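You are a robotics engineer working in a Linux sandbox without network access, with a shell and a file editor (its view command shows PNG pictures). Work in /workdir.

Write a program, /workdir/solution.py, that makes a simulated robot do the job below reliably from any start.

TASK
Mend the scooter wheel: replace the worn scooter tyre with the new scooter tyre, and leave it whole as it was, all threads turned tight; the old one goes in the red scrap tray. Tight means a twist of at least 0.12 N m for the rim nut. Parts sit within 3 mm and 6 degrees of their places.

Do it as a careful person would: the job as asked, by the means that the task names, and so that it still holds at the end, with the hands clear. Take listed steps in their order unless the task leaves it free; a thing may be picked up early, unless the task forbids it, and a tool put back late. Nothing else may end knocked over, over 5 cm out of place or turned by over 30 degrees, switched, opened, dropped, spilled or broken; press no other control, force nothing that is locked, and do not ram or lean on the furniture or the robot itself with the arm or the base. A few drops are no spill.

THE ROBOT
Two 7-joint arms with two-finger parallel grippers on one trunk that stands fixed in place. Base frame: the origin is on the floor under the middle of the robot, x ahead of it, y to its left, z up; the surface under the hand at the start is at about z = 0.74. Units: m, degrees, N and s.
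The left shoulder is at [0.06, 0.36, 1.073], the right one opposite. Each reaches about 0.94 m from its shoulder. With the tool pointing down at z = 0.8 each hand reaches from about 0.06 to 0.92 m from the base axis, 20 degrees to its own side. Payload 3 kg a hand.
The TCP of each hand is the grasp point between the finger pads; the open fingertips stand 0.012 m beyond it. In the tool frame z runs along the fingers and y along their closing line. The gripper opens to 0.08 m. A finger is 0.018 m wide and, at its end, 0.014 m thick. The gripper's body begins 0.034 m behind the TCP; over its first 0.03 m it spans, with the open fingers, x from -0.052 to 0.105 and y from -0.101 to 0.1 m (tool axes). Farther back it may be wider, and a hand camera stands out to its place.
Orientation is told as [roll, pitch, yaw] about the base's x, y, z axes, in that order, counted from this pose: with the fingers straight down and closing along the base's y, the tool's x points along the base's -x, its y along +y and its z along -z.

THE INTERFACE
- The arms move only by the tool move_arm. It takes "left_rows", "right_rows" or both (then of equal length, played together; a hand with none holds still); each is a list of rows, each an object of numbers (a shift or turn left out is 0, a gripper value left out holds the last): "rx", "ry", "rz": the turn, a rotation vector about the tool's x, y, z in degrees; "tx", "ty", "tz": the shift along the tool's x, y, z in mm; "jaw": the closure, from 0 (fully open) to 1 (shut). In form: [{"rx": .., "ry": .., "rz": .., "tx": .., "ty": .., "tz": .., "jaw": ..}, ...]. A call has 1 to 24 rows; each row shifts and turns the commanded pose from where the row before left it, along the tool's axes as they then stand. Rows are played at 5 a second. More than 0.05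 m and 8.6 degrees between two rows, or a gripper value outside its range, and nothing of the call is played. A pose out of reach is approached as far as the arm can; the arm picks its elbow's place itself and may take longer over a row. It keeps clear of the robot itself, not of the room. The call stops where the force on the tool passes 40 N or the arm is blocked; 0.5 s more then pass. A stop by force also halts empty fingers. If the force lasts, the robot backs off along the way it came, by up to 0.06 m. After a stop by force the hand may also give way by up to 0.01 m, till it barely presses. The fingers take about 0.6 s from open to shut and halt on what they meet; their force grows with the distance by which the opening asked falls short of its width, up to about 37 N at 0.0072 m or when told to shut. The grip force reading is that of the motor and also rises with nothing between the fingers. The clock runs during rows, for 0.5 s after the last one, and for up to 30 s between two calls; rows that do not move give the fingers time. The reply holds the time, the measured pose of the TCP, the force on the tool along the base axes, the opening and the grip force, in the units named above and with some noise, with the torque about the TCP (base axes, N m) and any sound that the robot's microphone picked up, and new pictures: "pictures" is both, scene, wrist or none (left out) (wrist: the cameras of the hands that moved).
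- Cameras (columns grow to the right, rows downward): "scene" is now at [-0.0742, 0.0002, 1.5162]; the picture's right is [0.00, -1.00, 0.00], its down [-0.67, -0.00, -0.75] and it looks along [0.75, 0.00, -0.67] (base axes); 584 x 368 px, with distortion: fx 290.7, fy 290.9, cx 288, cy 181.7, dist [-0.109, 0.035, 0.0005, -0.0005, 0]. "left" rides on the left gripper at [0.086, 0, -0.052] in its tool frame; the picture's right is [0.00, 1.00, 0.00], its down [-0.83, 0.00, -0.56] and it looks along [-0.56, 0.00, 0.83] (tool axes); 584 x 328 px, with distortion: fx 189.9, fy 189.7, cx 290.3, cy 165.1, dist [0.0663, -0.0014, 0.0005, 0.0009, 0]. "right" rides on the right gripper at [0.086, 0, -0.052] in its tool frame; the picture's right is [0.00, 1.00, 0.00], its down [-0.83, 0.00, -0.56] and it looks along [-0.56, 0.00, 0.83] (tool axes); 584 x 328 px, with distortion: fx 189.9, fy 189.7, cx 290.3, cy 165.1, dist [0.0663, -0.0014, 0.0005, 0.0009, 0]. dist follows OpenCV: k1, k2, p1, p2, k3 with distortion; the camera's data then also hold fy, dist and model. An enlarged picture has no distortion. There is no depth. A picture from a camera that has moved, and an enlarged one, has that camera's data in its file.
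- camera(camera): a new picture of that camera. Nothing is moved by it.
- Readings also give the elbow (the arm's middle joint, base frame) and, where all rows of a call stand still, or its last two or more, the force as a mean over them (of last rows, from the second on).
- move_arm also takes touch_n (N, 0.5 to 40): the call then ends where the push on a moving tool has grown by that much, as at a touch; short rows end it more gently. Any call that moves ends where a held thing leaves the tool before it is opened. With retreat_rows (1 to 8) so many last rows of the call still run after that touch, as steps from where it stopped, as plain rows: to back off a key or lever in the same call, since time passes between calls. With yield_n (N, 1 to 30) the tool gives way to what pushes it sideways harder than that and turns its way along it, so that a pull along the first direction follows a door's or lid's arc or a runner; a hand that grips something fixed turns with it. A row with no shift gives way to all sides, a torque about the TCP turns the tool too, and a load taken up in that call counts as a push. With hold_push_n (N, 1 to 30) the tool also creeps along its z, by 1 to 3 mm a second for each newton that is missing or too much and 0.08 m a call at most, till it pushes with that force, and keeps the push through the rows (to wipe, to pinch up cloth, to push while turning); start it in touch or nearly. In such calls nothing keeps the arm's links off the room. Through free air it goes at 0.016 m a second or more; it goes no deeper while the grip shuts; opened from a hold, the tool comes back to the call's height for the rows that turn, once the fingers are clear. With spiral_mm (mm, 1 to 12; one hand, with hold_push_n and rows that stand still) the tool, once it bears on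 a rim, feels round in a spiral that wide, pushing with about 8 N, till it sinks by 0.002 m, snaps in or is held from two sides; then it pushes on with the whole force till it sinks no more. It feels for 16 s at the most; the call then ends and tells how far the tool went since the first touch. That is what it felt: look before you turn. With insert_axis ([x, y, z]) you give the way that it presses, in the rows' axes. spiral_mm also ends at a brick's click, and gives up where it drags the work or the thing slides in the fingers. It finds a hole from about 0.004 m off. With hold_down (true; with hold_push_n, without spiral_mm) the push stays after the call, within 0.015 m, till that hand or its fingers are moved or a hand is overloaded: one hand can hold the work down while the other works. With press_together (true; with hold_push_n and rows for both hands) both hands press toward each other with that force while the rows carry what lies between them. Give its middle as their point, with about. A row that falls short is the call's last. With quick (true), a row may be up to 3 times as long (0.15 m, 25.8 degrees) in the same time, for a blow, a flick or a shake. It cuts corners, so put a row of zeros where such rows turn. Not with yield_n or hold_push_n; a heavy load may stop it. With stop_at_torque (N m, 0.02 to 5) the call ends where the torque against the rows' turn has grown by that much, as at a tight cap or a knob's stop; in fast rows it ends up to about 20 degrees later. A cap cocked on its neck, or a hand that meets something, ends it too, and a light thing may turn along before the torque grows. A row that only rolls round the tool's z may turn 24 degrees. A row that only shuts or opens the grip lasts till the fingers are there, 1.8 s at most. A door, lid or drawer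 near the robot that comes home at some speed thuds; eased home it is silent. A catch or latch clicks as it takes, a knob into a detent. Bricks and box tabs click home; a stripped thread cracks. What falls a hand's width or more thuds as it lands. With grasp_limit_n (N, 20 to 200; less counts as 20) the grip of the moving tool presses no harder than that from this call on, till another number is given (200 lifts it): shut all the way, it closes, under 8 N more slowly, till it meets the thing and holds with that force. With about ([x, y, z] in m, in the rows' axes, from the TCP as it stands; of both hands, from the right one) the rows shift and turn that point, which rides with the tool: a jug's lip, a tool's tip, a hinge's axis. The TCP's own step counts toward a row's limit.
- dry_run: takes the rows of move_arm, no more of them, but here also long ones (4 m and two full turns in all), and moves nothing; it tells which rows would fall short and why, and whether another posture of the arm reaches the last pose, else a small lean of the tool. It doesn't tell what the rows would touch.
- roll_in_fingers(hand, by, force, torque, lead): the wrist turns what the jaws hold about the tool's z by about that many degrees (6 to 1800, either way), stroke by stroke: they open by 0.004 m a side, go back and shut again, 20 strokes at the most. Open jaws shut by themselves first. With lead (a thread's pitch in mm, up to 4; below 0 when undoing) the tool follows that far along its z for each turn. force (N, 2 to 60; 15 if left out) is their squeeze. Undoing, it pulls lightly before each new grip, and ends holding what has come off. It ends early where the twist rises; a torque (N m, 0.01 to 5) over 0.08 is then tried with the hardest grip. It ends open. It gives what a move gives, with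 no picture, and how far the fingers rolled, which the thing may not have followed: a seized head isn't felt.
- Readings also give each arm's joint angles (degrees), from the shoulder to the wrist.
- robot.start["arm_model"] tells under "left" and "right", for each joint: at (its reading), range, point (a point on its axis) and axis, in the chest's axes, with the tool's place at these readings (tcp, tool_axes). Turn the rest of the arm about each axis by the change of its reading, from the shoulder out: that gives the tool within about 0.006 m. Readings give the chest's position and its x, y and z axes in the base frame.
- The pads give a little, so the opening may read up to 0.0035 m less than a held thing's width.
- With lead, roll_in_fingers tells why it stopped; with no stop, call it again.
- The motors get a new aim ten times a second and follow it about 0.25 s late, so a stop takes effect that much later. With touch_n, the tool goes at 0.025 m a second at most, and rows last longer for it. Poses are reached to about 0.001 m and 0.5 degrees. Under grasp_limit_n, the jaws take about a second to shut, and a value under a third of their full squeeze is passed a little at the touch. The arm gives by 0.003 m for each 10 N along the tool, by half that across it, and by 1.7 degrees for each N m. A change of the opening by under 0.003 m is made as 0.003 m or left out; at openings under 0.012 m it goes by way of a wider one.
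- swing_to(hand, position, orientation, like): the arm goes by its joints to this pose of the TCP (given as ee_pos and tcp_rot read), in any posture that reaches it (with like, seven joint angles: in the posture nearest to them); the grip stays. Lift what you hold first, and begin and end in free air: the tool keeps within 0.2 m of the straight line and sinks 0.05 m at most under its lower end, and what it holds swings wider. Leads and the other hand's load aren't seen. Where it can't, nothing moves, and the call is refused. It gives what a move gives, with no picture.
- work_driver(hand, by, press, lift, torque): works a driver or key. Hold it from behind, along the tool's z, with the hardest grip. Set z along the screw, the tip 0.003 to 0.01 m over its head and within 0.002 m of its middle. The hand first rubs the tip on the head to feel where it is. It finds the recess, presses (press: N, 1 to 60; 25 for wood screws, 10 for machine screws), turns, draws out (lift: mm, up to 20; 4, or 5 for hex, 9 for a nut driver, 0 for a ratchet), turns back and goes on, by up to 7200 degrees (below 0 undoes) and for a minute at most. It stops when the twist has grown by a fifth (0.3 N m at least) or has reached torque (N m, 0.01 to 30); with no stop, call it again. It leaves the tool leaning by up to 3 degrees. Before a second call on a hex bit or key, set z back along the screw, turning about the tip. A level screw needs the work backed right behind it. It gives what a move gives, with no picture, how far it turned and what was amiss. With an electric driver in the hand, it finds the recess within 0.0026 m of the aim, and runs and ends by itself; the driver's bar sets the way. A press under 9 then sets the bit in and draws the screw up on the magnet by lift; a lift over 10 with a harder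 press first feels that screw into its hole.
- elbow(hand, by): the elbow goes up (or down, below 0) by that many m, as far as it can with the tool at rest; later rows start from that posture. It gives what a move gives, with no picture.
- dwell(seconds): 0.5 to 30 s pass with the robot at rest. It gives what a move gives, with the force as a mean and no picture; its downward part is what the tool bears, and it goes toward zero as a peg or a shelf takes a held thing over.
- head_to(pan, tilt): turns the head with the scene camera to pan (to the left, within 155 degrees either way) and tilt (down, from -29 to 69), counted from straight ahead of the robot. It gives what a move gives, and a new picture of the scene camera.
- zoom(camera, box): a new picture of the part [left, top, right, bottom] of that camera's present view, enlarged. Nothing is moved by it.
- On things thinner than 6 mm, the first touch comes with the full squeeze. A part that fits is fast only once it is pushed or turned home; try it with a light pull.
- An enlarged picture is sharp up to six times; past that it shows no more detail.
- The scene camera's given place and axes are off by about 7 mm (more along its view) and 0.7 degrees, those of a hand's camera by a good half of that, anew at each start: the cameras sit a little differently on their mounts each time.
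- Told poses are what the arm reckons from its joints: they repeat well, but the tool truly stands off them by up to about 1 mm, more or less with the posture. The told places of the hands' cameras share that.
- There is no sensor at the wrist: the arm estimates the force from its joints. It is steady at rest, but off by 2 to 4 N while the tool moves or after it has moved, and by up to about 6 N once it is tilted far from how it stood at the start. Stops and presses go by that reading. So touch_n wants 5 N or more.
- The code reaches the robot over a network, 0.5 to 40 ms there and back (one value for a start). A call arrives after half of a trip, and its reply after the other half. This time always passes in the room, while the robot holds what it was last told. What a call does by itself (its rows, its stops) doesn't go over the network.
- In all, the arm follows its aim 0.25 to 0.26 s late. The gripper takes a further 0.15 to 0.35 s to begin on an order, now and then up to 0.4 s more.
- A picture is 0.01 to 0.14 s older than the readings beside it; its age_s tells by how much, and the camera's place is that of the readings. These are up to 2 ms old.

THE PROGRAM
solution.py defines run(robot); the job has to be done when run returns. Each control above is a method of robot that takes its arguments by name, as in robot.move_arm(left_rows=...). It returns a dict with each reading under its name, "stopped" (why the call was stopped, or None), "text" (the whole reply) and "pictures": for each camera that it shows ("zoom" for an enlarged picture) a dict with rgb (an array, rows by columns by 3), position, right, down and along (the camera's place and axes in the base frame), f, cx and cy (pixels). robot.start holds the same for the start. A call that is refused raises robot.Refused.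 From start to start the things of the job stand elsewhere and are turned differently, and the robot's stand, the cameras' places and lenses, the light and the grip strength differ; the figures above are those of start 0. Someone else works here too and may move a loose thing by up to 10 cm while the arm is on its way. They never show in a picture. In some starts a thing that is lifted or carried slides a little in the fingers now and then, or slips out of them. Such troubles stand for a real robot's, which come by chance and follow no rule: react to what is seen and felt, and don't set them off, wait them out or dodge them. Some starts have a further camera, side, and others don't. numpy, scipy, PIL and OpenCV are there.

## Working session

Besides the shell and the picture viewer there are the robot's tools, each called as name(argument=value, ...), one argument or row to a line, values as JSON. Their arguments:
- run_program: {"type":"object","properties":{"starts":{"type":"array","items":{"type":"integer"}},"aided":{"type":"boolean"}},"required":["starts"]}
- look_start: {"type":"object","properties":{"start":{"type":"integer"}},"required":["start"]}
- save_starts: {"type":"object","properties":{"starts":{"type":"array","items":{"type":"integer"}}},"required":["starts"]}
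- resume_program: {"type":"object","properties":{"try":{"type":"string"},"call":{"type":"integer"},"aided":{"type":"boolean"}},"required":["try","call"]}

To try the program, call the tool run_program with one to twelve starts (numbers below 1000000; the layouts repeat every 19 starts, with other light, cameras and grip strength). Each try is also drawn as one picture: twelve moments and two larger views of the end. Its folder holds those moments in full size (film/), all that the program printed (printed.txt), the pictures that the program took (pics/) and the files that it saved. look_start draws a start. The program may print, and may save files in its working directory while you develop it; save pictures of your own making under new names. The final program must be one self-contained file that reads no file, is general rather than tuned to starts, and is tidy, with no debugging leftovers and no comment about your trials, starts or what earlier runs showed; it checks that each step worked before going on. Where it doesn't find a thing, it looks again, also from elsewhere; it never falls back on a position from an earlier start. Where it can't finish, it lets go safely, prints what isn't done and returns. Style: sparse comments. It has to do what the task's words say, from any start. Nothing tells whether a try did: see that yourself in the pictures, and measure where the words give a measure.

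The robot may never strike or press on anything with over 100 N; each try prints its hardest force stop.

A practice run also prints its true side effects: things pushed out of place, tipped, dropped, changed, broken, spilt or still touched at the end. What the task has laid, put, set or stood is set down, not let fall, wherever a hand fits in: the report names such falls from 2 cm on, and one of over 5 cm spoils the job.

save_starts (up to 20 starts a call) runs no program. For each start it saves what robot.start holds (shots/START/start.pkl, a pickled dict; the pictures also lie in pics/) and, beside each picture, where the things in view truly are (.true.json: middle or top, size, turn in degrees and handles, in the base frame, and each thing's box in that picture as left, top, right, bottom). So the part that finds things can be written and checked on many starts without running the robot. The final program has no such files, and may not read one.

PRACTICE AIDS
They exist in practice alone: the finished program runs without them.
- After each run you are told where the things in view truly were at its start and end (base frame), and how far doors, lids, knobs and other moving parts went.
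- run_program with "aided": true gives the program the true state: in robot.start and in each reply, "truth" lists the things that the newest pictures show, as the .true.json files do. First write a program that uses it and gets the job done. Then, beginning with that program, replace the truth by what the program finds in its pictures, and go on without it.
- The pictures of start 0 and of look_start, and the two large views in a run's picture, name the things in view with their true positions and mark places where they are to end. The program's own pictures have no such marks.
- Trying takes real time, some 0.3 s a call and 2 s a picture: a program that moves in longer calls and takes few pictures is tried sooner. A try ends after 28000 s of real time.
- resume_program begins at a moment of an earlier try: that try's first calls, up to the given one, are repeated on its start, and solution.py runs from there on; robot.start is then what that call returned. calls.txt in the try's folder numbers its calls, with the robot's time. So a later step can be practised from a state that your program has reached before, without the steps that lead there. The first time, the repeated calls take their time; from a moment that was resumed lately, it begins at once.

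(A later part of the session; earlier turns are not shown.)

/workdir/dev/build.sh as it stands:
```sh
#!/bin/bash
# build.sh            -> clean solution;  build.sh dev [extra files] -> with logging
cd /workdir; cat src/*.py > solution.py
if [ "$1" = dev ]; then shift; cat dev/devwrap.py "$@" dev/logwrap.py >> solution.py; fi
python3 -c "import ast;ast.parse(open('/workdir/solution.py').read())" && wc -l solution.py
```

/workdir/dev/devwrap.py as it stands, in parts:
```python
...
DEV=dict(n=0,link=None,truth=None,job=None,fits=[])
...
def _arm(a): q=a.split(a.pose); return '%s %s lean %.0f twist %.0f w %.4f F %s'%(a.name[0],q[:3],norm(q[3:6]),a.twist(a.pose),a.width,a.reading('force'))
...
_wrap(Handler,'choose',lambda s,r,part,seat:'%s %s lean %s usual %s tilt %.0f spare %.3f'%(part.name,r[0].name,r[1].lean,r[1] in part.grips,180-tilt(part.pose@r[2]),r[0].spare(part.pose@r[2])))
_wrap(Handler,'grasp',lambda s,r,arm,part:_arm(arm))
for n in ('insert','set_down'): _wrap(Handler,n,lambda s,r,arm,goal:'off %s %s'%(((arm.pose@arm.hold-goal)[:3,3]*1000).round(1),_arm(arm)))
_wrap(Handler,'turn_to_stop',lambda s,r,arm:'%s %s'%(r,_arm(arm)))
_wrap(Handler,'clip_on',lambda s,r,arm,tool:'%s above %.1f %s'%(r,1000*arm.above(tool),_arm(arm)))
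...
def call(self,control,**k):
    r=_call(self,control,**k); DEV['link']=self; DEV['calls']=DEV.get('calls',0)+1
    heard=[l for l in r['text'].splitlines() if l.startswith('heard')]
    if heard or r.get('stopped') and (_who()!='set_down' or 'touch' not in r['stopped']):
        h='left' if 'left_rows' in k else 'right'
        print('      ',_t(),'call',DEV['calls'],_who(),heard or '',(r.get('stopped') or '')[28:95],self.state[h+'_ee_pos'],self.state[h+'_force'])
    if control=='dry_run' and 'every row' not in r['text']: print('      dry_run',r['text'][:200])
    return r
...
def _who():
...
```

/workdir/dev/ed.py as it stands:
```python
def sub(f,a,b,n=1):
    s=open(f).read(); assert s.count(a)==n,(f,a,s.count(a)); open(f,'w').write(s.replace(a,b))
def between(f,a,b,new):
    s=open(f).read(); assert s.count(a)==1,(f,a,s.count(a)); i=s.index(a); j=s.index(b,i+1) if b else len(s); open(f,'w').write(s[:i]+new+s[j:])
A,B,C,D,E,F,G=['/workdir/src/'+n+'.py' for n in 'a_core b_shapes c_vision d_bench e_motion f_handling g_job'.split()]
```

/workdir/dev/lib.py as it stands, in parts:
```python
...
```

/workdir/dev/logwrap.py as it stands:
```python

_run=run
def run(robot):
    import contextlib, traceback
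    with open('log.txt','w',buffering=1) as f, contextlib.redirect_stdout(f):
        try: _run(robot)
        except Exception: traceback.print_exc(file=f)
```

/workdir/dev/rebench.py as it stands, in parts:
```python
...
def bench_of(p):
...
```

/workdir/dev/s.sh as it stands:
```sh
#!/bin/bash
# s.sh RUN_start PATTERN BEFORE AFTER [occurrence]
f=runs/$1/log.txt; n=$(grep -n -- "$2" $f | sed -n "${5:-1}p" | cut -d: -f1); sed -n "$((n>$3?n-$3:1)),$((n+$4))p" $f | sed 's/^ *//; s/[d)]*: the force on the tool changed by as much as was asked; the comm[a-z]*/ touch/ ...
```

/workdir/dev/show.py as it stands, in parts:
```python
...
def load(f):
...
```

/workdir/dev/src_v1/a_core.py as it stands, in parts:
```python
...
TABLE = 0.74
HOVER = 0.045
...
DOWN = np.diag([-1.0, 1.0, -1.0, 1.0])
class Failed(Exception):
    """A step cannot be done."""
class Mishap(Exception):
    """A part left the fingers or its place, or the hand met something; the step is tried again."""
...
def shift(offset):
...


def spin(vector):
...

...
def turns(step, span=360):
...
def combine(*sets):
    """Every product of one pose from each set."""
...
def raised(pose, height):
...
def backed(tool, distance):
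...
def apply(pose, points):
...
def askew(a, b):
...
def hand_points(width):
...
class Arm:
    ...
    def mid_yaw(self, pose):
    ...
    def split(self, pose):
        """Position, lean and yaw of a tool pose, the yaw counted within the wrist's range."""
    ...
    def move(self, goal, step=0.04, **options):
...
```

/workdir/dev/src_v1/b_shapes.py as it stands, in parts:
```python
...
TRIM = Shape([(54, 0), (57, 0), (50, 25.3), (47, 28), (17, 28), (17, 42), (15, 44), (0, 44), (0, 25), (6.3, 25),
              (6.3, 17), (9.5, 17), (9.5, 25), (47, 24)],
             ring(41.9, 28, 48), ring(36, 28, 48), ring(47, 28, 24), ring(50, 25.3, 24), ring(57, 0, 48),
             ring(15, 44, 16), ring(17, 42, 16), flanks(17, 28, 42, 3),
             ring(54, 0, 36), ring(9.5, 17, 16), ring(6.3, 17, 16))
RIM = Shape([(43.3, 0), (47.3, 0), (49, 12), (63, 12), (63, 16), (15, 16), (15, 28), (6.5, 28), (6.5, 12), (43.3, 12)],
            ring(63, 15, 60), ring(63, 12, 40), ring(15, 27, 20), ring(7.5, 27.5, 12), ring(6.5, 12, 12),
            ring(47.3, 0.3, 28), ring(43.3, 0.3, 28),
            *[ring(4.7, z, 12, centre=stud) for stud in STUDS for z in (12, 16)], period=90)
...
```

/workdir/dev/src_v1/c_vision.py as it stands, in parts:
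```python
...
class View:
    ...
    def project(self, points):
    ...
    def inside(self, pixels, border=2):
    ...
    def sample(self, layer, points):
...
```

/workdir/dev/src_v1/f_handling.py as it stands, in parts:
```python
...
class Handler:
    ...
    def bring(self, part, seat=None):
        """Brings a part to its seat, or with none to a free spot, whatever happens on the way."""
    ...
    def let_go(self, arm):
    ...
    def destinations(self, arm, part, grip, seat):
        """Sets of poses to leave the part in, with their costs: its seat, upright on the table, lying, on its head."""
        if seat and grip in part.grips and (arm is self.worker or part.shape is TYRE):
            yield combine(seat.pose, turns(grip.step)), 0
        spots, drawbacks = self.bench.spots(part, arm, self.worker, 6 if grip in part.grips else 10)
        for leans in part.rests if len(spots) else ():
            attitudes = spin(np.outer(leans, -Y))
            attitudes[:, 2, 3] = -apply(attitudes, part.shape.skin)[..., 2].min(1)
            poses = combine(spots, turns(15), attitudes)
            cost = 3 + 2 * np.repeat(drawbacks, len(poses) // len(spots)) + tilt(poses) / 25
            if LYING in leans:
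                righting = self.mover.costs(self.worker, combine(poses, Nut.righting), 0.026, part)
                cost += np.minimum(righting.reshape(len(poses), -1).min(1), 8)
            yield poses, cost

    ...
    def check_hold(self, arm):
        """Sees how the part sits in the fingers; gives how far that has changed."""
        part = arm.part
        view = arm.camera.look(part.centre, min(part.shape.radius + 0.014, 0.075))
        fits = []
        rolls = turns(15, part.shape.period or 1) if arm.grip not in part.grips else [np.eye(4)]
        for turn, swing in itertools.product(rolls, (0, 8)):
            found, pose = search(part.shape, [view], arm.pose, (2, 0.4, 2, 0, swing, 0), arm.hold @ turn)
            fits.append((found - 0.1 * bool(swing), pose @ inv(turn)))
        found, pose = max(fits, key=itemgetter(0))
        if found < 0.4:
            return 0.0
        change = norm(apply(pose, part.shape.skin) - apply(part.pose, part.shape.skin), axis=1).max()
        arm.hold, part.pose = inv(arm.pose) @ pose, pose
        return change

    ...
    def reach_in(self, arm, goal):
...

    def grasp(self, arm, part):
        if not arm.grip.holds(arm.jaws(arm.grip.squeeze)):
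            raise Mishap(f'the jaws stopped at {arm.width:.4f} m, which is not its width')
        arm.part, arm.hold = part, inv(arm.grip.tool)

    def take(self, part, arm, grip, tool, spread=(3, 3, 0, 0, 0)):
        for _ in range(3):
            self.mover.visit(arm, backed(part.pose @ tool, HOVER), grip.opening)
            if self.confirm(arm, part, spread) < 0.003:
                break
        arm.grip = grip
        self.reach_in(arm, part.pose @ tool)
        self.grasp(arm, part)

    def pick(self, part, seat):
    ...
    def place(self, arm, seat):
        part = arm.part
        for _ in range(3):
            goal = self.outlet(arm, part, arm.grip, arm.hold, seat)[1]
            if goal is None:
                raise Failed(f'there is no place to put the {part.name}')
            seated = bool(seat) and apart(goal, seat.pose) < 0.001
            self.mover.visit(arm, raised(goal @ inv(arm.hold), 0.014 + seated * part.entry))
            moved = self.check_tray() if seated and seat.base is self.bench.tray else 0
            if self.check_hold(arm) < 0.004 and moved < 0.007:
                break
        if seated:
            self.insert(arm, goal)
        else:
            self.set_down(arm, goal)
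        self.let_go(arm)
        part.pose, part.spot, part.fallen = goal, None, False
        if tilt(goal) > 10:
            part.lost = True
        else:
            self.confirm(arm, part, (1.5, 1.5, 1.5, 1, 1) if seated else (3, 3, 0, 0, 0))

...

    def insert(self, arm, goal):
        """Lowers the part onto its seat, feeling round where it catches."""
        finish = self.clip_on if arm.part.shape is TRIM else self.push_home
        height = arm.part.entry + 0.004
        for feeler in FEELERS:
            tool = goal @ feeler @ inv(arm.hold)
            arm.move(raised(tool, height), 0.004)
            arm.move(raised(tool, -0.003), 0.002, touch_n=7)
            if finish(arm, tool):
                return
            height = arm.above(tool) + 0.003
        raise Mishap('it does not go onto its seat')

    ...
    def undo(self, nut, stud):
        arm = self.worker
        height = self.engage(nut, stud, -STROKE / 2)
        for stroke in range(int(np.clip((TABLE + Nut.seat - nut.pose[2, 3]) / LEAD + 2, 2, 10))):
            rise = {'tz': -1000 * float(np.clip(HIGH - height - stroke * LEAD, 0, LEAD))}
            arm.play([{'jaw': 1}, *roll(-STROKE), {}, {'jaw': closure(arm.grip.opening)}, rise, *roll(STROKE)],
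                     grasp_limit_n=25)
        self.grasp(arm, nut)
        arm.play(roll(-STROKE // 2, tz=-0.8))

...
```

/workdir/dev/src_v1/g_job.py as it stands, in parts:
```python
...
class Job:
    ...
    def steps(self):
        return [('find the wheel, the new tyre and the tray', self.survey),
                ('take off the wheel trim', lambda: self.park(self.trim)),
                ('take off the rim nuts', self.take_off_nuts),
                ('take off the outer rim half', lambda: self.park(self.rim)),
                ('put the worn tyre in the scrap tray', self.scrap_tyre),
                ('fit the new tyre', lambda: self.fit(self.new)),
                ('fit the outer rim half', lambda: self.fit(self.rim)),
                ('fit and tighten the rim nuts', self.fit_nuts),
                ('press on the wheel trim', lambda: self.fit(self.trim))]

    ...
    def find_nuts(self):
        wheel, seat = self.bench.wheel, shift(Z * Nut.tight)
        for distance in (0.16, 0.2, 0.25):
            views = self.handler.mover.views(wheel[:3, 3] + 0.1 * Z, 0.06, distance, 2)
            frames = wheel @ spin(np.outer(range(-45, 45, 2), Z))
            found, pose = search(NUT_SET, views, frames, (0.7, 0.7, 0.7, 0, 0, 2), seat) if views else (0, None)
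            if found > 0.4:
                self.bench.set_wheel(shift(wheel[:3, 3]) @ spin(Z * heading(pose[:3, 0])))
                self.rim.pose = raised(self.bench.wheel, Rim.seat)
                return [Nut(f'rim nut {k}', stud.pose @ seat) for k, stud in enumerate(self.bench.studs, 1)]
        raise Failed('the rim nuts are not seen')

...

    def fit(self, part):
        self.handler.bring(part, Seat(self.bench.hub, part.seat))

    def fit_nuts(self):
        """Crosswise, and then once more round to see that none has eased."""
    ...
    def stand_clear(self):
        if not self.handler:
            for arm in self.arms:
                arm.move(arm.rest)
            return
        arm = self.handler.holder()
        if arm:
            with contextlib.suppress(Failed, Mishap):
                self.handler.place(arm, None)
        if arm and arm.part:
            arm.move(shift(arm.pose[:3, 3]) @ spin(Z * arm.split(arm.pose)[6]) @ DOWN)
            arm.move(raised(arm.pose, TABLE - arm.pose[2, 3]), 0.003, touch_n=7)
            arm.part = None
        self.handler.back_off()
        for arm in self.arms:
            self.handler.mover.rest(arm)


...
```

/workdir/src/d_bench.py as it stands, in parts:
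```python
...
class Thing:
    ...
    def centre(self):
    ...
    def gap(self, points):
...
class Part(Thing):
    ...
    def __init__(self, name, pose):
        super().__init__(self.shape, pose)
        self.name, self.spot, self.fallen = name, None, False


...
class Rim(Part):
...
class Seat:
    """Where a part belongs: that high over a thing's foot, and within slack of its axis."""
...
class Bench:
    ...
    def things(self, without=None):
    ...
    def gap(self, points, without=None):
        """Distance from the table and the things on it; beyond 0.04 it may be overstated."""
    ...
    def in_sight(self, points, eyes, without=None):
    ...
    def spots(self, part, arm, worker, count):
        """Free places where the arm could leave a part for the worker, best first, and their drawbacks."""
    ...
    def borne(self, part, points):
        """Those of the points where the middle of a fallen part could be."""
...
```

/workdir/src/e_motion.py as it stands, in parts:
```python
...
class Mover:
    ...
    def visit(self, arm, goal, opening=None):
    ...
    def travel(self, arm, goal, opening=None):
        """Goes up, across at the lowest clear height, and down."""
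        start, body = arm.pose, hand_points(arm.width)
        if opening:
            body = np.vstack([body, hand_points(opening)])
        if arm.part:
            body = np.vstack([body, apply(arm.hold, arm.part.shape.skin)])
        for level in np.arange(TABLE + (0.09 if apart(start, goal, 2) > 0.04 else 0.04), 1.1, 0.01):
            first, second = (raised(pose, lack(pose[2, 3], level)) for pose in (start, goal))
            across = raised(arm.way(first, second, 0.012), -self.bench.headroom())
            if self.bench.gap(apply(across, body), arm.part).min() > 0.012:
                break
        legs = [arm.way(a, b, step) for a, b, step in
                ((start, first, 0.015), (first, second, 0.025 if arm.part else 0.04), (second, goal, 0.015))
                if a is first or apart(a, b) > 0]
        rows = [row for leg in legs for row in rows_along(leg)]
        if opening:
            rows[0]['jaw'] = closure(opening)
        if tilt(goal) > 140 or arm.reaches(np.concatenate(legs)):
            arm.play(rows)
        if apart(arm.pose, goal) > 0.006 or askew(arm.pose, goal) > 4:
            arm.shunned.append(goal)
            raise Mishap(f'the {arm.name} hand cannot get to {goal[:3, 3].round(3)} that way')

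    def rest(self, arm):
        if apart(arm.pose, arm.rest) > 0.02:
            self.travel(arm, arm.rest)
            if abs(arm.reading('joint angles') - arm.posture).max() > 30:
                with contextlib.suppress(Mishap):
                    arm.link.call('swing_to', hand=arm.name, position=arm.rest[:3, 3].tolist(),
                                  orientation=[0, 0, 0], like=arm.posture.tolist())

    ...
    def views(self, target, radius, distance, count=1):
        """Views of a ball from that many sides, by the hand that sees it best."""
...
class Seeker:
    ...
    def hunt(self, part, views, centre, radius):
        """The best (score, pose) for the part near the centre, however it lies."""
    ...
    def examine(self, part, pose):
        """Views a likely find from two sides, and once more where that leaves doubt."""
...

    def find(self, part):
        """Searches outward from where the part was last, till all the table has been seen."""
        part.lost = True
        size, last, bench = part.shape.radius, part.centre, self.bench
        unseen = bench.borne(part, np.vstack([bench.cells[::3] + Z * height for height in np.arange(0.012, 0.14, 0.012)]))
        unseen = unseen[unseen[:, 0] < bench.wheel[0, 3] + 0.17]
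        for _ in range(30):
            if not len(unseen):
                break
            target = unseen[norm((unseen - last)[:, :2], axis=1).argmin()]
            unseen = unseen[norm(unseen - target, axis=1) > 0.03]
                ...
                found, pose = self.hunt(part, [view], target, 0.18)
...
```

View /tmp/a.png

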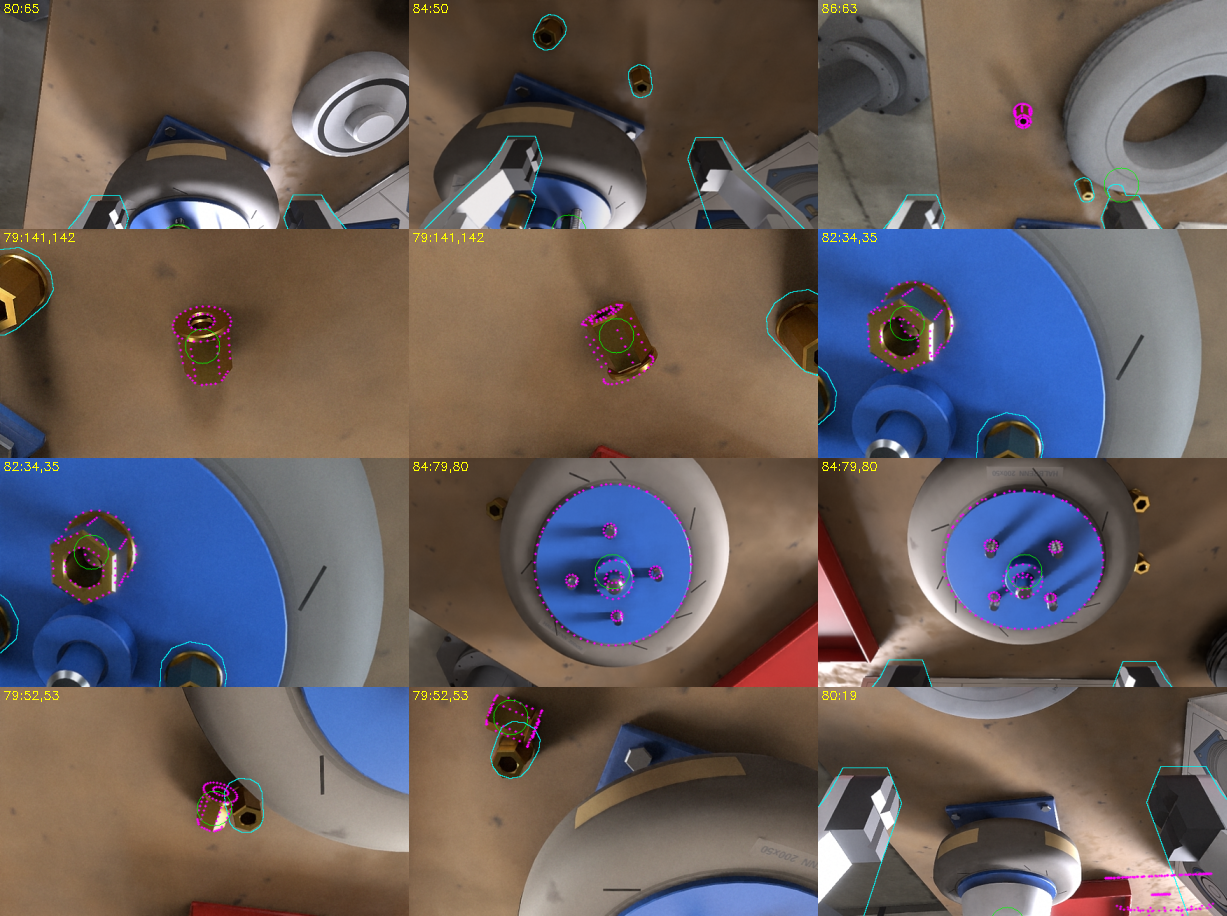

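```bash
cd /workdir && cat > /tmp/e.py <<'E'
exec(open('/workdir/dev/ed.py').read())
between(E,"    def find(self, part):",None,'''    def sweep(self, part, distance):
        """Searches outward from where the part was last, till all the table has been seen."""
        size, last, bench = part.shape.radius, part.centre, self.bench
        cells = bench.cells[bench.cells[:, 0] < bench.wheel[0, 3] + 0.17][::3]
        unseen = bench.borne(part, np.vstack([cells + Z * height for height in np.arange(0.012, 0.14, 0.012)]))
        for _ in range(30):
            if not len(unseen):
                break
            target = unseen[norm((unseen - last) * (1, 1, 0.2), axis=1).argmin()]
            unseen = unseen[norm(unseen - target, axis=1) > 0.03]
            for view in self.mover.views(target, 0.11 + size, distance + 1.3 * size):
                found, pose = self.hunt(part, [view], target, 0.18)
                if found > 0.4 and self.examine(part, pose):
                    return True
                border = size * view.focal[0] / norm(target - view.pose[:3, 3])
                shown = view.inside(view.project(unseen), border) & (view.sample(view.covered, unseen) == 0)
                near = abs(unseen - target).max(1) < 0.17
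                unseen = unseen[~(shown & near & bench.in_sight(unseen, view.pose[:3, 3]))]
        return False

    def find(self, part):
        part.lost = True
        if not any(self.sweep(part, distance) for distance in (0.2, 0.16)):
            raise Failed(f'the {part.name} is nowhere to be seen')
''')
sub(E,'''            arm.shunned.append(goal)
            raise Mishap(f'the {arm.name} hand cannot''','''            arm.shunned.append(goal)
            if goal is not arm.rest:
                self.rest(arm)
            raise Mishap(f'the {arm.name} hand cannot''')
sub(F,'''        fits = []
        rolls = turns(15, part.shape.period or 1) if arm.grip not in part.grips else [np.eye(4)]
''','''        fits, usual = [], arm.grip in part.grips
        rolls = [np.eye(4)] if usual else turns(15, part.shape.period or 1)
''')
sub(F,'''        if found < 0.4:
            return 0.0
        change =''','''        if found < (0.4 if usual else 0.52):
            return 0.0
        change =''')
sub(F,'''                raise Failed(f'there is no place to put the {part.name}')
''','''                self.lay_down(arm)
                raise Mishap('it cannot be stood up the way it is held')
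''')
sub(F,'''    def insert(self, arm, goal):''','''    def lay_down(self, arm):
        """Lowers the part by feel, however it is held."""
        spot = next(iter(self.bench.spots(arm.part, arm, self.worker, 1)[0]), arm.pose)
        over = shift([*spot[:2, 3], TABLE + 0.2])
        self.mover.visit(arm, over @ spin(Z * arm.mid_yaw(over)) @ DOWN)
        arm.move(raised(arm.pose, -0.2), 0.003, touch_n=7)
        self.let_go(arm)

    def insert(self, arm, goal):''')
sub(G,'''            arm.move(shift(arm.pose[:3, 3]) @ spin(Z * arm.split(arm.pose)[6]) @ DOWN)
            arm.move(raised(arm.pose, TABLE - arm.pose[2, 3]), 0.003, touch_n=7)
            arm.part = None
''','''            self.handler.lay_down(arm)
''')
sub(G,"contextlib.suppress(Failed, Mishap)","contextlib.suppress(Mishap)")
E
python3 /tmp/e.py; grep -h "clip_on\|snap" runs/019_*/log.txt | cut -c1-150; for s in 80 82; do dev/s.sh 019_start$s "does not come free" 4 1; done; dev/s.sh 019_start80 "lies on its spot" 8 6;  dev/s.sh 019_start79 "fingers met" 8 3
```

```text
       [2054] call 1086 clip_on ['heard: snap']  [0.7897, 0.1315, 0.872] [-7.2, 4.7, 19.8]
    [2056] clip_on True above -0.4 l [0.7897 0.1316 0.872 ] lean 0 twist -13 w 0.0323 F [4.1 0.4 1.4] 
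       [1932] call 1051 clip_on ['heard: snap']  [0.7404, 0.0295, 0.8725] [-6.9, 4.2, 19.5]
    [1933] clip_on True above 0.6 l [0.7404 0.0295 0.8725] lean 0 twist 71 w 0.0329 F [-1.6  0.7  4.7] 
       [1834] call 1026 clip_on ['heard: snap']  [0.7394, 0.079, 0.8723] [-8.0, 3.6, 22.6]
    [1835] clip_on True above 0.0 l [0.7394 0.079  0.8723] lean 0 twist -8 w 0.0323 F [1.5 0.4 1.2] 
       [1845] call 1014 clip_on ['heard: snap']  [0.7396, 0.0298, 0.8723] [-8.1, 5.0, 21.2]
    [1846] clip_on True above -0.4 l [0.7396 0.0299 0.8723] lean 0 twist -49 w 0.0323 F [-0.9  0.6  1.8] 
[499] choose n2 left lean 15 usual False tilt 14 spare 0.110 
[506] confirm #42 n2 [0.89] [0.7157 0.0045 0.835 ] err [ 0. -0.8 -0. ] tilt 26/25 
[510] grasp l [0.7147 0.0105 0.8505] lean 14 twist -37 w 0.0151 F [ 1.2 -3. -0.9] 
[512] call 240 pick touch [0.7147, 0.0105, 0.8506] [1.5, -2.9, -1.9]
n2: it does not come free
[518] hunt #43 n1 at [ 0.7099 -0.0001 0.8 ] -> 0.78 [0.7151 0.0095 0.8437] tilt 20 cpu 4

[366] find err [-0.4 -0.6 2.5] tilt 0/0 cpu 3
[372] confirm #32 n1 [0.85] [0.7635 0.1032 0.8333] err [-0.5 -0.8 1.3] tilt 0/0 
[389] grasp l [0.7634 0.1032 0.8563] lean 0 twist -114 w 0.0145 F [ 1.2 -2.5 -1. ] 
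[391] call 196 pick touch [0.7631, 0.104, 0.8594] [-5.1, 0.1, -3.4]
n1: it does not come free
[397] hunt #33 n1 at [0.7593 0.0995 0.848 ] -> 0.70 [0.7788 0.0755 0.7979] tilt 150 

[669] choose n3 left lean 50 usual False tilt 47 spare 0.211 
[677] confirm #57 n3 [0.8] [0.7133 0.2985 0.7498] err [ 0. 0.4 -0.4] tilt 97/96 
[682] grasp l [0.7004 0.2864 0.7561] lean 46 twist -88 w 0.0165 F [ 0.3 -0.4 -0.9] 
[690] check_hold #58 [0.48, 0.53, 0.48, 0.66, 0.74, 0.9, 0.53, 0.69] change 12.0 hold [ 1. 0. -5.2] err [ 0.6 -0.3 6.7] tilt 1/24 
[693] check_hold #59 [0.76, 0.74, 0.76, 0.77, 0.88, 0.92, 0.74, 0.81] change 1.8 hold [ 2.8 -0.1 -5. ] err [0.5 0.3 6.3] tilt 12/37 
[696] call 319 set_down touch [0.7406, 0.5313, 0.7636] [0.6, -1.8, -0.7]
[698] call 320 set_down touch [0.7407, 0.531, 0.7636] [-0.8, -2.0, -0.1]
[698] set_down off [1. 0.2 7.6] l [0.7407 0.531 0.7636] lean 13 twist -44 w 0.0165 F [-0.8 -2. -0.1] 
n3: something lies on its spot
[702] check_hold #60 [0.75, 0.75, 0.68, 0.62, 0.77, 0.8, 0.69, 0.68] change 2.3 hold [ 2.3 0. -2.8] err [ 0.8 -0.1 4.2] tilt 12/37 
[705] call 324 set_down touch [0.6483, 0.3817, 0.7635] [2.1, -0.7, -1.2]
[706] call 325 set_down touch [0.6487, 0.3813, 0.7635] [2.4, -0.4, -2.1]
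[706] set_down off [0.2 0.1 5.5] l [0.6487 0.3813 0.7635] lean 13 twist -2 w 0.0165 F [ 2.4 -0.4 -2.1] 
[710] hunt #61 n1 at [0.6499 0.3799 0.752 ] -> 0.78 [0.6407 0.3882 0.7523] tilt 1 
[717] hunt #63 n2 at [0.6407 0.3882 0.7523] -> 0.70 [0.6427 0.3878 0.7525] tilt 3 

[1210] hunt #113 n1 at [0.7399 0.2409 0.752 ] -> 0.75 [0.715 0.2743 0.7451] tilt 1 
[1217] hunt #115 n2 at [0.715 0.2743 0.7451] -> 0.84 [0.715 0.2762 0.751 ] tilt 1 
n1: found at [0.715 0.276 0.751], tilted by 0 degrees
[1217] find err [0.1 1.3 0. ] tilt 0/0 cpu 3
[1217] choose n1 left lean 0 usual True tilt 0 spare 0.138 
[1223] confirm #116 n1 [0.92] [0.7144 0.2765 0.74 ] err [-0.6 1.5 0. ] tilt 0/0 
[1228] call 553 reach_in touch [0.7147, 0.2771, 0.7781] [1.3, 0.0, -0.9]
[1229] call 554 reach_in touch [0.7152, 0.2773, 0.7786] [2.1, -0.2, -0.5]
n1: the fingers met something on their way to it
[1233] hunt #117 n1 at [0.7099 0.2709 0.752 ] -> 0.69 [0.7164 0.2804 0.7587] tilt 7 
[1240] hunt #119 n2 at [0.7164 0.2804 0.7587] -> 0.76 [0.7143 0.2761 0.7514] tilt 1 
n1: found at [0.714 0.276 0.751], tilted by 0 degrees
```

```bash
cd /workdir && cat > dev/contact.py <<'E'
# contact.py RUN_start picno x y z
exec(open('/workdir/dev/rebench.py').read())
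np.set_printoptions(precision=4)
p=load(glob.glob('runs/%s/%03d_*'%(sys.argv[1],int(sys.argv[2])))[0]); b=bench_of(p)
T=p['pose'].copy(); goal=backed(T,-HOVER); T[:3,3]=list(map(float,sys.argv[3:6])); pts=hand_points(p['width'])
print('goal',goal[:3,3].round(4),'w',p['width'],'axes',T[:3,:3].round(2).tolist())
for th in b.things():
    g=th.gap(apply(T,pts))
    if g.min()<0.03: print('  ',getattr(th,'name',th.shape.radius),round(g.min()*1000,1),pts[g.argmin()],'centre in tool',apply(inv(T),th.centre[None]),'at goal',round(th.gap(apply(goal,pts)).min()*1000,1))
g=apply(T,pts)[:,2]-TABLE; print('   table',g.min(),pts[g.argmin()])
print([(t['name'],t['centre']) for t in p['truth'] or []]); print([(q.name,q.centre.round(3).tolist()) for q in b.parts])
E
python3 dev/contact.py 019_start79 116 0.7147 0.2771 0.7781; python3 dev/show.py 3 0.7 runs/019_start79/11{3,6,7}_*.pkl
```

```text
goal [0.7142 0.276  0.7638] w 0.0224 axes [[-0.47, 0.88, -0.01], [0.88, 0.47, 0.0], [0.01, -0.01, -1.0]]
   new tyre 21.1 [-0.052  0.    -0.043] centre in tool [[-0.1647 -0.002  -0.0174]] at goal 14.1
   rim nut 1 5.6 [0.     0.0112 0.012 ] centre in tool [[-0.0011  0.0001  0.0271]] at goal 2.3
   table 0.02592649672151759 [-0.009   0.0242  0.012 ]Traceback (most recent call last):
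  File "/workdir/dev/contact.py", line 11, in <module>
    print([(t['name'],t['centre']) for t in p['truth'] or []]); print([(q.name,q.centre.round(3).tolist()) for q in b.parts])
                      ~^^^^^^^^^^
KeyError: 'centre'
```

View /tmp/a.png

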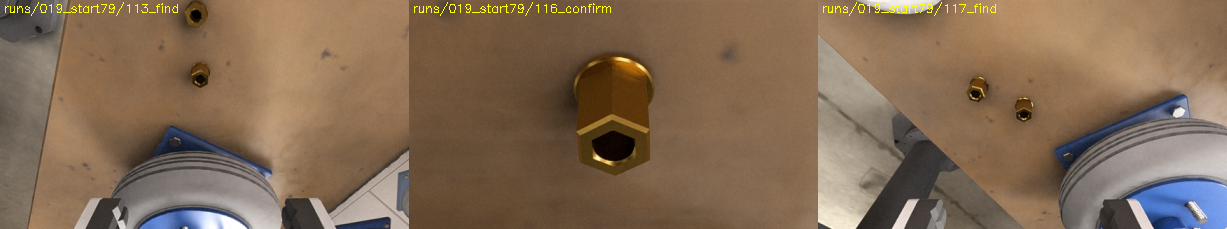

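```bash
cd /workdir && cat > /tmp/e.py <<'E'
exec(open('/workdir/dev/ed.py').read())
sub(F,'''            yield combine(seat.pose, turns(grip.step)), 0
''','''            poses = combine(seat.pose, turns(grip.step))
            yield poses, 0.6 * (askew(poses, seat.pose) > 1) * (part.shape in (RIM, TRIM))
''')
sub(F,'''        self.reach_in(arm, part.pose @ tool)
        self.grasp(arm, part)
''','''        self.reach_in(arm, part.pose @ tool)
        self.grasp(arm, part, tool if grip in part.grips else grip.tool)
''')
sub(F,"    def grasp(self, arm, part):","    def grasp(self, arm, part, tool):")
sub(F,"part, inv(arm.grip.tool)\n","part, inv(tool)\n")
sub(F,"        self.grasp(arm, nut)\n","        self.grasp(arm, nut, arm.grip.tool)\n")
sub(D,"self.name, self.spot, self.fallen = name, None, False","self.name, self.home, self.spot, self.fallen = name, Seat(Thing(self.shape, pose), 0), None, False")
sub(G,"lambda: self.fit(self.new))","lambda: self.handler.bring(self.new, self.worn.home))")
sub(G,"lambda: self.fit(self.rim))","lambda: self.handler.bring(self.rim, self.rim.home))")
sub(G,"lambda: self.fit(self.trim))","lambda: self.handler.bring(self.trim, self.trim.home))")
sub(G,'''    def fit(self, part):
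        self.handler.bring(part, Seat(self.bench.hub, part.seat))

''','')
W='/workdir/dev/devwrap.py'
sub(W,"lambda s,r,arm,part:_arm(arm))","lambda s,r,arm,part,tool:_arm(arm))")
sub(W,"lambda s,r,arm:'%s %s'%(r,_arm(arm)))","lambda s,r,arm:'%s %s Tz %s'%(r,_arm(arm),DEV.pop('tz',[])))")
sub(W,"    heard=[l for","    if _who()=='turn_to_stop': h='left' if 'left_rows' in k else 'right'; DEV.setdefault('tz',[]).append(r[h+'_wrist_torque'][2])\n    heard=[l for")
E
python3 /tmp/e.py; dev/build.sh dev; time python3 dev/mock2.py 5 2>&1 | tail -12
```

```text
1511 solution.py
  put rim nut 1 [ 0.764 -0.046  0.854] yaw 119 lean 0 spare 0.036
  choose rim nut 2 right lean 0 yaw 60 twist 4 spare 0.136 0.0s
  put rim nut 2 [ 0.716 -0.094  0.854] yaw 59 lean 0 spare 0.100
  choose rim nut 3 right lean 0 yaw -0 twist -49 spare 0.216 0.0s
  put rim nut 3 [ 0.764 -0.094  0.854] yaw -1 lean 0 spare 0.055
  choose rim nut 4 right lean 0 yaw -0 twist -52 spare 0.163 0.0s
  put rim nut 4 [ 0.716 -0.046  0.854] yaw -1 lean 0 spare 0.079
fit and tighten the rim nuts 866
  choose wheel trim right lean 0 yaw 30 twist -29 spare 0.233 0.0s
  put wheel trim [ 0.74  -0.07   0.869] yaw 30 lean 0 spare 0.068
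press on the wheel trim 885
[-0.2 -0.6  0. ] [0.48 0.63 0.  ]
real	0m9.648s
user	0m11.312s
sys	0m0.372s
```

```bash
cd /workdir && cat > /tmp/e.py <<'E'
exec(open('/workdir/dev/ed.py').read())
sub(G,"                self.rim.pose = raised(self.bench.wheel, Rim.seat)","                self.rim.pose = self.rim.home.base.pose = raised(self.bench.wheel, Rim.seat)")
E
python3 /tmp/e.py; dev/build.sh dev
```

```text
1511 solution.py
```

run_program(
  starts=[100,101,102,103,104,105,106,107,108,109,110,111],
  aided=true,
)

```text
start 100: the program ran to its end; ended at 757 s after 337 calls; force stops 0; side effects: none; picture: runs/020_start100/film.png
truly, at the start (base frame, m): new scooter tyre middle [0.779, 0.171, 0.765], turned -19.0 degrees; outer rim half middle [0.74, -0.07, 0.822], turned -90.0 degrees; wheel trim middle [0.74, -0.07, 0.852], turned -90.0 degrees; worn scooter tyre middle [0.74, -0.07, 0.795], turned -90.0 degrees; red scrap tray top [0.8, -0.4, 0.744], turned -90.0 degrees
truly, at the end (base frame, m): new scooter tyre middle [0.739, -0.07, 0.795], turned -82.0 degrees; outer rim half middle [0.74, -0.07, 0.822], turned -90.0 degrees; rim nut middle [0.641, -0.321, 0.751], turned -90.0 degrees; rim nut middle [0.764, -0.046, 0.835], turned -84.0 degrees; rim nut middle [0.68, -0.213, 0.749], turned -87.0 degrees; wheel trim middle [0.606, -0.224, 0.762], turned -92.0 degrees; worn scooter tyre middle [0.803, -0.399, 0.769], turned -90.0 degrees; red scrap tray top [0.8, -0.4, 0.744], turned -90.0 degrees

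start 101: the program ran to its end; ended at 1116 s after 601 calls; force stops 0; side effects: none; picture: runs/020_start101/film.png
truly, at the start (base frame, m): new scooter tyre middle [0.802, 0.398, 0.765], turned 157.0 degrees; outer rim half middle [0.74, 0.08, 0.822], turned -90.0 degrees; wheel trim middle [0.74, 0.08, 0.852], turned -90.0 degrees; worn scooter tyre middle [0.74, 0.08, 0.795], turned -90.0 degrees; red scrap tray top [0.8, -0.25, 0.744], turned -90.0 degrees; scrap tray middle [0.8, -0.25, 0.754], turned -90.0 degrees
truly, at the end (base frame, m): new scooter tyre middle [0.74, 0.08, 0.795], turned 139.0 degrees; outer rim half middle [0.739, 0.081, 0.822], turned -90.0 degrees; wheel trim middle [0.74, 0.08, 0.852], turned -90.0 degrees; worn scooter tyre middle [0.801, -0.248, 0.769], turned -147.0 degrees; red scrap tray top [0.8, -0.25, 0.744], turned -90.0 degrees

start 102: the program ran to its end; ended at 1159 s after 613 calls; force stops 0; side effects: none; picture: runs/020_start102/film.png
truly, at the start (base frame, m): new scooter tyre middle [0.819, 0.401, 0.765], turned -59.0 degrees; outer rim half middle [0.74, -0.02, 0.822], turned -90.0 degrees; wheel trim middle [0.74, -0.02, 0.852], turned -90.0 degrees; worn scooter tyre middle [0.74, -0.02, 0.795], turned -90.0 degrees; red scrap tray top [0.8, -0.35, 0.744], turned -90.0 degrees; scrap tray middle [0.8, -0.35, 0.754], turned -90.0 degrees
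truly, at the end (base frame, m): new scooter tyre middle [0.739, -0.02, 0.795], turned -152.0 degrees; outer rim half middle [0.74, -0.02, 0.822], turned -90.0 degrees; wheel trim middle [0.74, -0.02, 0.852], turned -90.0 degrees; worn scooter tyre middle [0.802, -0.348, 0.769], turned -153.0 degrees; red scrap tray top [0.8, -0.35, 0.744], turned -90.0 degrees

start 103: the program ran to its end; ended at 1116 s after 597 calls; force stops 0; side effects: none; picture: runs/020_start103/film.png
truly, at the start (base frame, m): new scooter tyre middle [0.9, 0.398, 0.765], turned -35.0 degrees; outer rim half middle [0.74, 0.03, 0.822], turned -90.0 degrees; wheel trim middle [0.74, 0.03, 0.852], turned -90.0 degrees; worn scooter tyre middle [0.74, 0.03, 0.795], turned -90.0 degrees; red scrap tray top [0.8, -0.3, 0.744], turned -90.0 degrees; scrap tray middle [0.8, -0.3, 0.754], turned -90.0 degrees
truly, at the end (base frame, m): new scooter tyre middle [0.739, 0.03, 0.795], turned -51.0 degrees; outer rim half middle [0.74, 0.03, 0.822], turned -90.0 degrees; wheel trim middle [0.74, 0.03, 0.852], turned -90.0 degrees; worn scooter tyre middle [0.8, -0.301, 0.769], turned -150.0 degrees; red scrap tray top [0.8, -0.3, 0.744], turned -90.0 degrees

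start 104: the program ran to its end; ended at 1242 s after 686 calls; force stops 0; side effects: none; picture: runs/020_start104/film.png
truly, at the start (base frame, m): new scooter tyre middle [0.792, 0.461, 0.765], turned -66.0 degrees; outer rim half middle [0.79, 0.13, 0.822], turned -90.0 degrees; wheel trim middle [0.79, 0.13, 0.852], turned -90.0 degrees; worn scooter tyre middle [0.79, 0.13, 0.795], turned -90.0 degrees; red scrap tray top [0.85, -0.2, 0.744], turned -90.0 degrees; scrap tray middle [0.85, -0.2, 0.754], turned -90.0 degrees
truly, at the end (base frame, m): new scooter tyre middle [0.79, 0.129, 0.795], turned -104.0 degrees; outer rim half middle [0.79, 0.13, 0.822], turned -90.0 degrees; wheel trim middle [0.79, 0.13, 0.852], turned -91.0 degrees; worn scooter tyre middle [0.849, -0.201, 0.769], turned -150.0 degrees; red scrap tray top [0.85, -0.2, 0.744], turned -90.0 degrees

start 105: the program ran to its end; ended at 1208 s after 654 calls; force stops 0; side effects: none; picture: runs/020_start105/film.png
truly, at the start (base frame, m): new scooter tyre middle [0.774, 0.34, 0.765], turned 158.0 degrees; outer rim half middle [0.74, 0.03, 0.822], turned -90.0 degrees; wheel trim middle [0.74, 0.03, 0.852], turned -90.0 degrees; worn scooter tyre middle [0.74, 0.03, 0.795], turned -90.0 degrees; red scrap tray top [0.8, -0.3, 0.744], turned -90.0 degrees
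truly, at the end (base frame, m): new scooter tyre middle [0.739, 0.031, 0.795], turned 35.0 degrees; outer rim half middle [0.739, 0.03, 0.822], turned -90.0 degrees; wheel trim middle [0.74, 0.03, 0.852], turned -90.0 degrees; worn scooter tyre middle [0.806, -0.3, 0.769], turned -149.0 degrees; red scrap tray top [0.8, -0.3, 0.744], turned -90.0 degrees

start 106: the program ran to its end; ended at 1237 s after 669 calls; force stops 0; side effects: none; picture: runs/020_start106/film.png
truly, at the start (base frame, m): new scooter tyre middle [0.772, 0.28, 0.765], turned 110.0 degrees; outer rim half middle [0.74, 0.03, 0.822], turned -90.0 degrees; wheel trim middle [0.74, 0.03, 0.852], turned -90.0 degrees; worn scooter tyre middle [0.74, 0.03, 0.795], turned -90.0 degrees; red scrap tray top [0.8, -0.3, 0.744], turned -90.0 degrees
truly, at the end (base frame, m): new scooter tyre middle [0.74, 0.03, 0.795], turned -7.0 degrees; outer rim half middle [0.74, 0.03, 0.822], turned -90.0 degrees; wheel trim middle [0.74, 0.03, 0.852], turned -93.0 degrees; worn scooter tyre middle [0.798, -0.298, 0.769], turned -150.0 degrees; red scrap tray top [0.8, -0.3, 0.744], turned -90.0 degrees

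start 107: the program ran to its end; ended at 1131 s after 607 calls; force stops 0; side effects: none; picture: runs/020_start107/film.png
truly, at the start (base frame, m): new scooter tyre middle [0.785, 0.32, 0.765], turned -98.0 degrees; outer rim half middle [0.74, 0.03, 0.822], turned -90.0 degrees; wheel trim middle [0.74, 0.03, 0.852], turned -90.0 degrees; worn scooter tyre middle [0.74, 0.03, 0.795], turned -90.0 degrees; red scrap tray top [0.8, -0.3, 0.744], turned -90.0 degrees
truly, at the end (base frame, m): new scooter tyre middle [0.74, 0.03, 0.795], turned 151.0 degrees; outer rim half middle [0.741, 0.031, 0.822], turned -90.0 degrees; wheel trim middle [0.74, 0.03, 0.852], turned -90.0 degrees; worn scooter tyre middle [0.801, -0.3, 0.769], turned -150.0 degrees; red scrap tray top [0.8, -0.3, 0.744], turned -90.0 degrees

start 108: the program ran to its end; ended at 1176 s after 634 calls; force stops 0; side effects: none; picture: runs/020_start108/film.png
truly, at the start (base frame, m): new scooter tyre middle [0.809, 0.322, 0.765], turned -141.0 degrees; outer rim half middle [0.74, -0.07, 0.822], turned -90.0 degrees; wheel trim middle [0.74, -0.07, 0.852], turned -90.0 degrees; worn scooter tyre middle [0.74, -0.07, 0.795], turned -90.0 degrees; red scrap tray top [0.8, -0.4, 0.744], turned -90.0 degrees; scrap tray middle [0.8, -0.4, 0.754], turned -90.0 degrees
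truly, at the end (base frame, m): new scooter tyre middle [0.74, -0.069, 0.795], turned 123.0 degrees; outer rim half middle [0.739, -0.07, 0.822], turned -90.0 degrees; wheel trim middle [0.74, -0.07, 0.852], turned -91.0 degrees; worn scooter tyre middle [0.801, -0.397, 0.769], turned -90.0 degrees; red scrap tray top [0.8, -0.4, 0.744], turned -90.0 degrees

start 109: the program ran to its end; ended at 1140 s after 614 calls; force stops 0; side effects: none; picture: runs/020_start109/film.png
truly, at the start (base frame, m): new scooter tyre middle [0.722, 0.296, 0.765], turned -12.0 degrees; outer rim half middle [0.74, 0.03, 0.822], turned -90.0 degrees; wheel trim middle [0.74, 0.03, 0.852], turned -90.0 degrees; worn scooter tyre middle [0.74, 0.03, 0.795], turned -90.0 degrees; red scrap tray top [0.8, -0.3, 0.744], turned -90.0 degrees
truly, at the end (base frame, m): new scooter tyre middle [0.74, 0.03, 0.795], turned -180.0 degrees; outer rim half middle [0.741, 0.03, 0.822], turned -90.0 degrees; wheel trim middle [0.74, 0.03, 0.852], turned -90.0 degrees; worn scooter tyre middle [0.798, -0.3, 0.769], turned -150.0 degrees; red scrap tray top [0.8, -0.3, 0.744], turned -90.0 degrees

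start 110: the program ran to its end; ended at 1259 s after 667 calls; force stops 0; side effects: none; picture: runs/020_start110/film.png
truly, at the start (base frame, m): new scooter tyre middle [0.746, 0.341, 0.765], turned 147.0 degrees; outer rim half middle [0.74, 0.03, 0.822], turned -90.0 degrees; wheel trim middle [0.74, 0.03, 0.852], turned -90.0 degrees; worn scooter tyre middle [0.74, 0.03, 0.795], turned -90.0 degrees; red scrap tray top [0.8, -0.3, 0.744], turned -90.0 degrees; scrap tray middle [0.8, -0.3, 0.754], turned -90.0 degrees
truly, at the end (base frame, m): new scooter tyre middle [0.739, 0.03, 0.795], turned -19.0 degrees; outer rim half middle [0.74, 0.03, 0.822], turned -90.0 degrees; wheel trim middle [0.74, 0.03, 0.852], turned -90.0 degrees; worn scooter tyre middle [0.8, -0.299, 0.769], turned -149.0 degrees; red scrap tray top [0.8, -0.3, 0.744], turned -90.0 degrees

start 111: the program ran to its end; ended at 1164 s after 625 calls; force stops 0; side effects: none; picture: runs/020_start111/film.png
truly, at the start (base frame, m): new scooter tyre middle [0.728, 0.315, 0.765], turned 53.0 degrees; outer rim half middle [0.74, -0.07, 0.822], turned -90.0 degrees; wheel trim middle [0.74, -0.07, 0.852], turned -90.0 degrees; worn scooter tyre middle [0.74, -0.07, 0.795], turned -90.0 degrees; red scrap tray top [0.8, -0.4, 0.744], turned -90.0 degrees; scrap tray middle [0.8, -0.4, 0.754], turned -90.0 degrees
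truly, at the end (base frame, m): new scooter tyre middle [0.739, -0.07, 0.795], turned -115.0 degrees; outer rim half middle [0.74, -0.07, 0.822], turned -90.0 degrees; wheel trim middle [0.74, -0.07, 0.852], turned -90.0 degrees; worn scooter tyre middle [0.798, -0.398, 0.769], turned -90.0 degrees; red scrap tray top [0.8, -0.4, 0.744], turned -90.0 degrees
```

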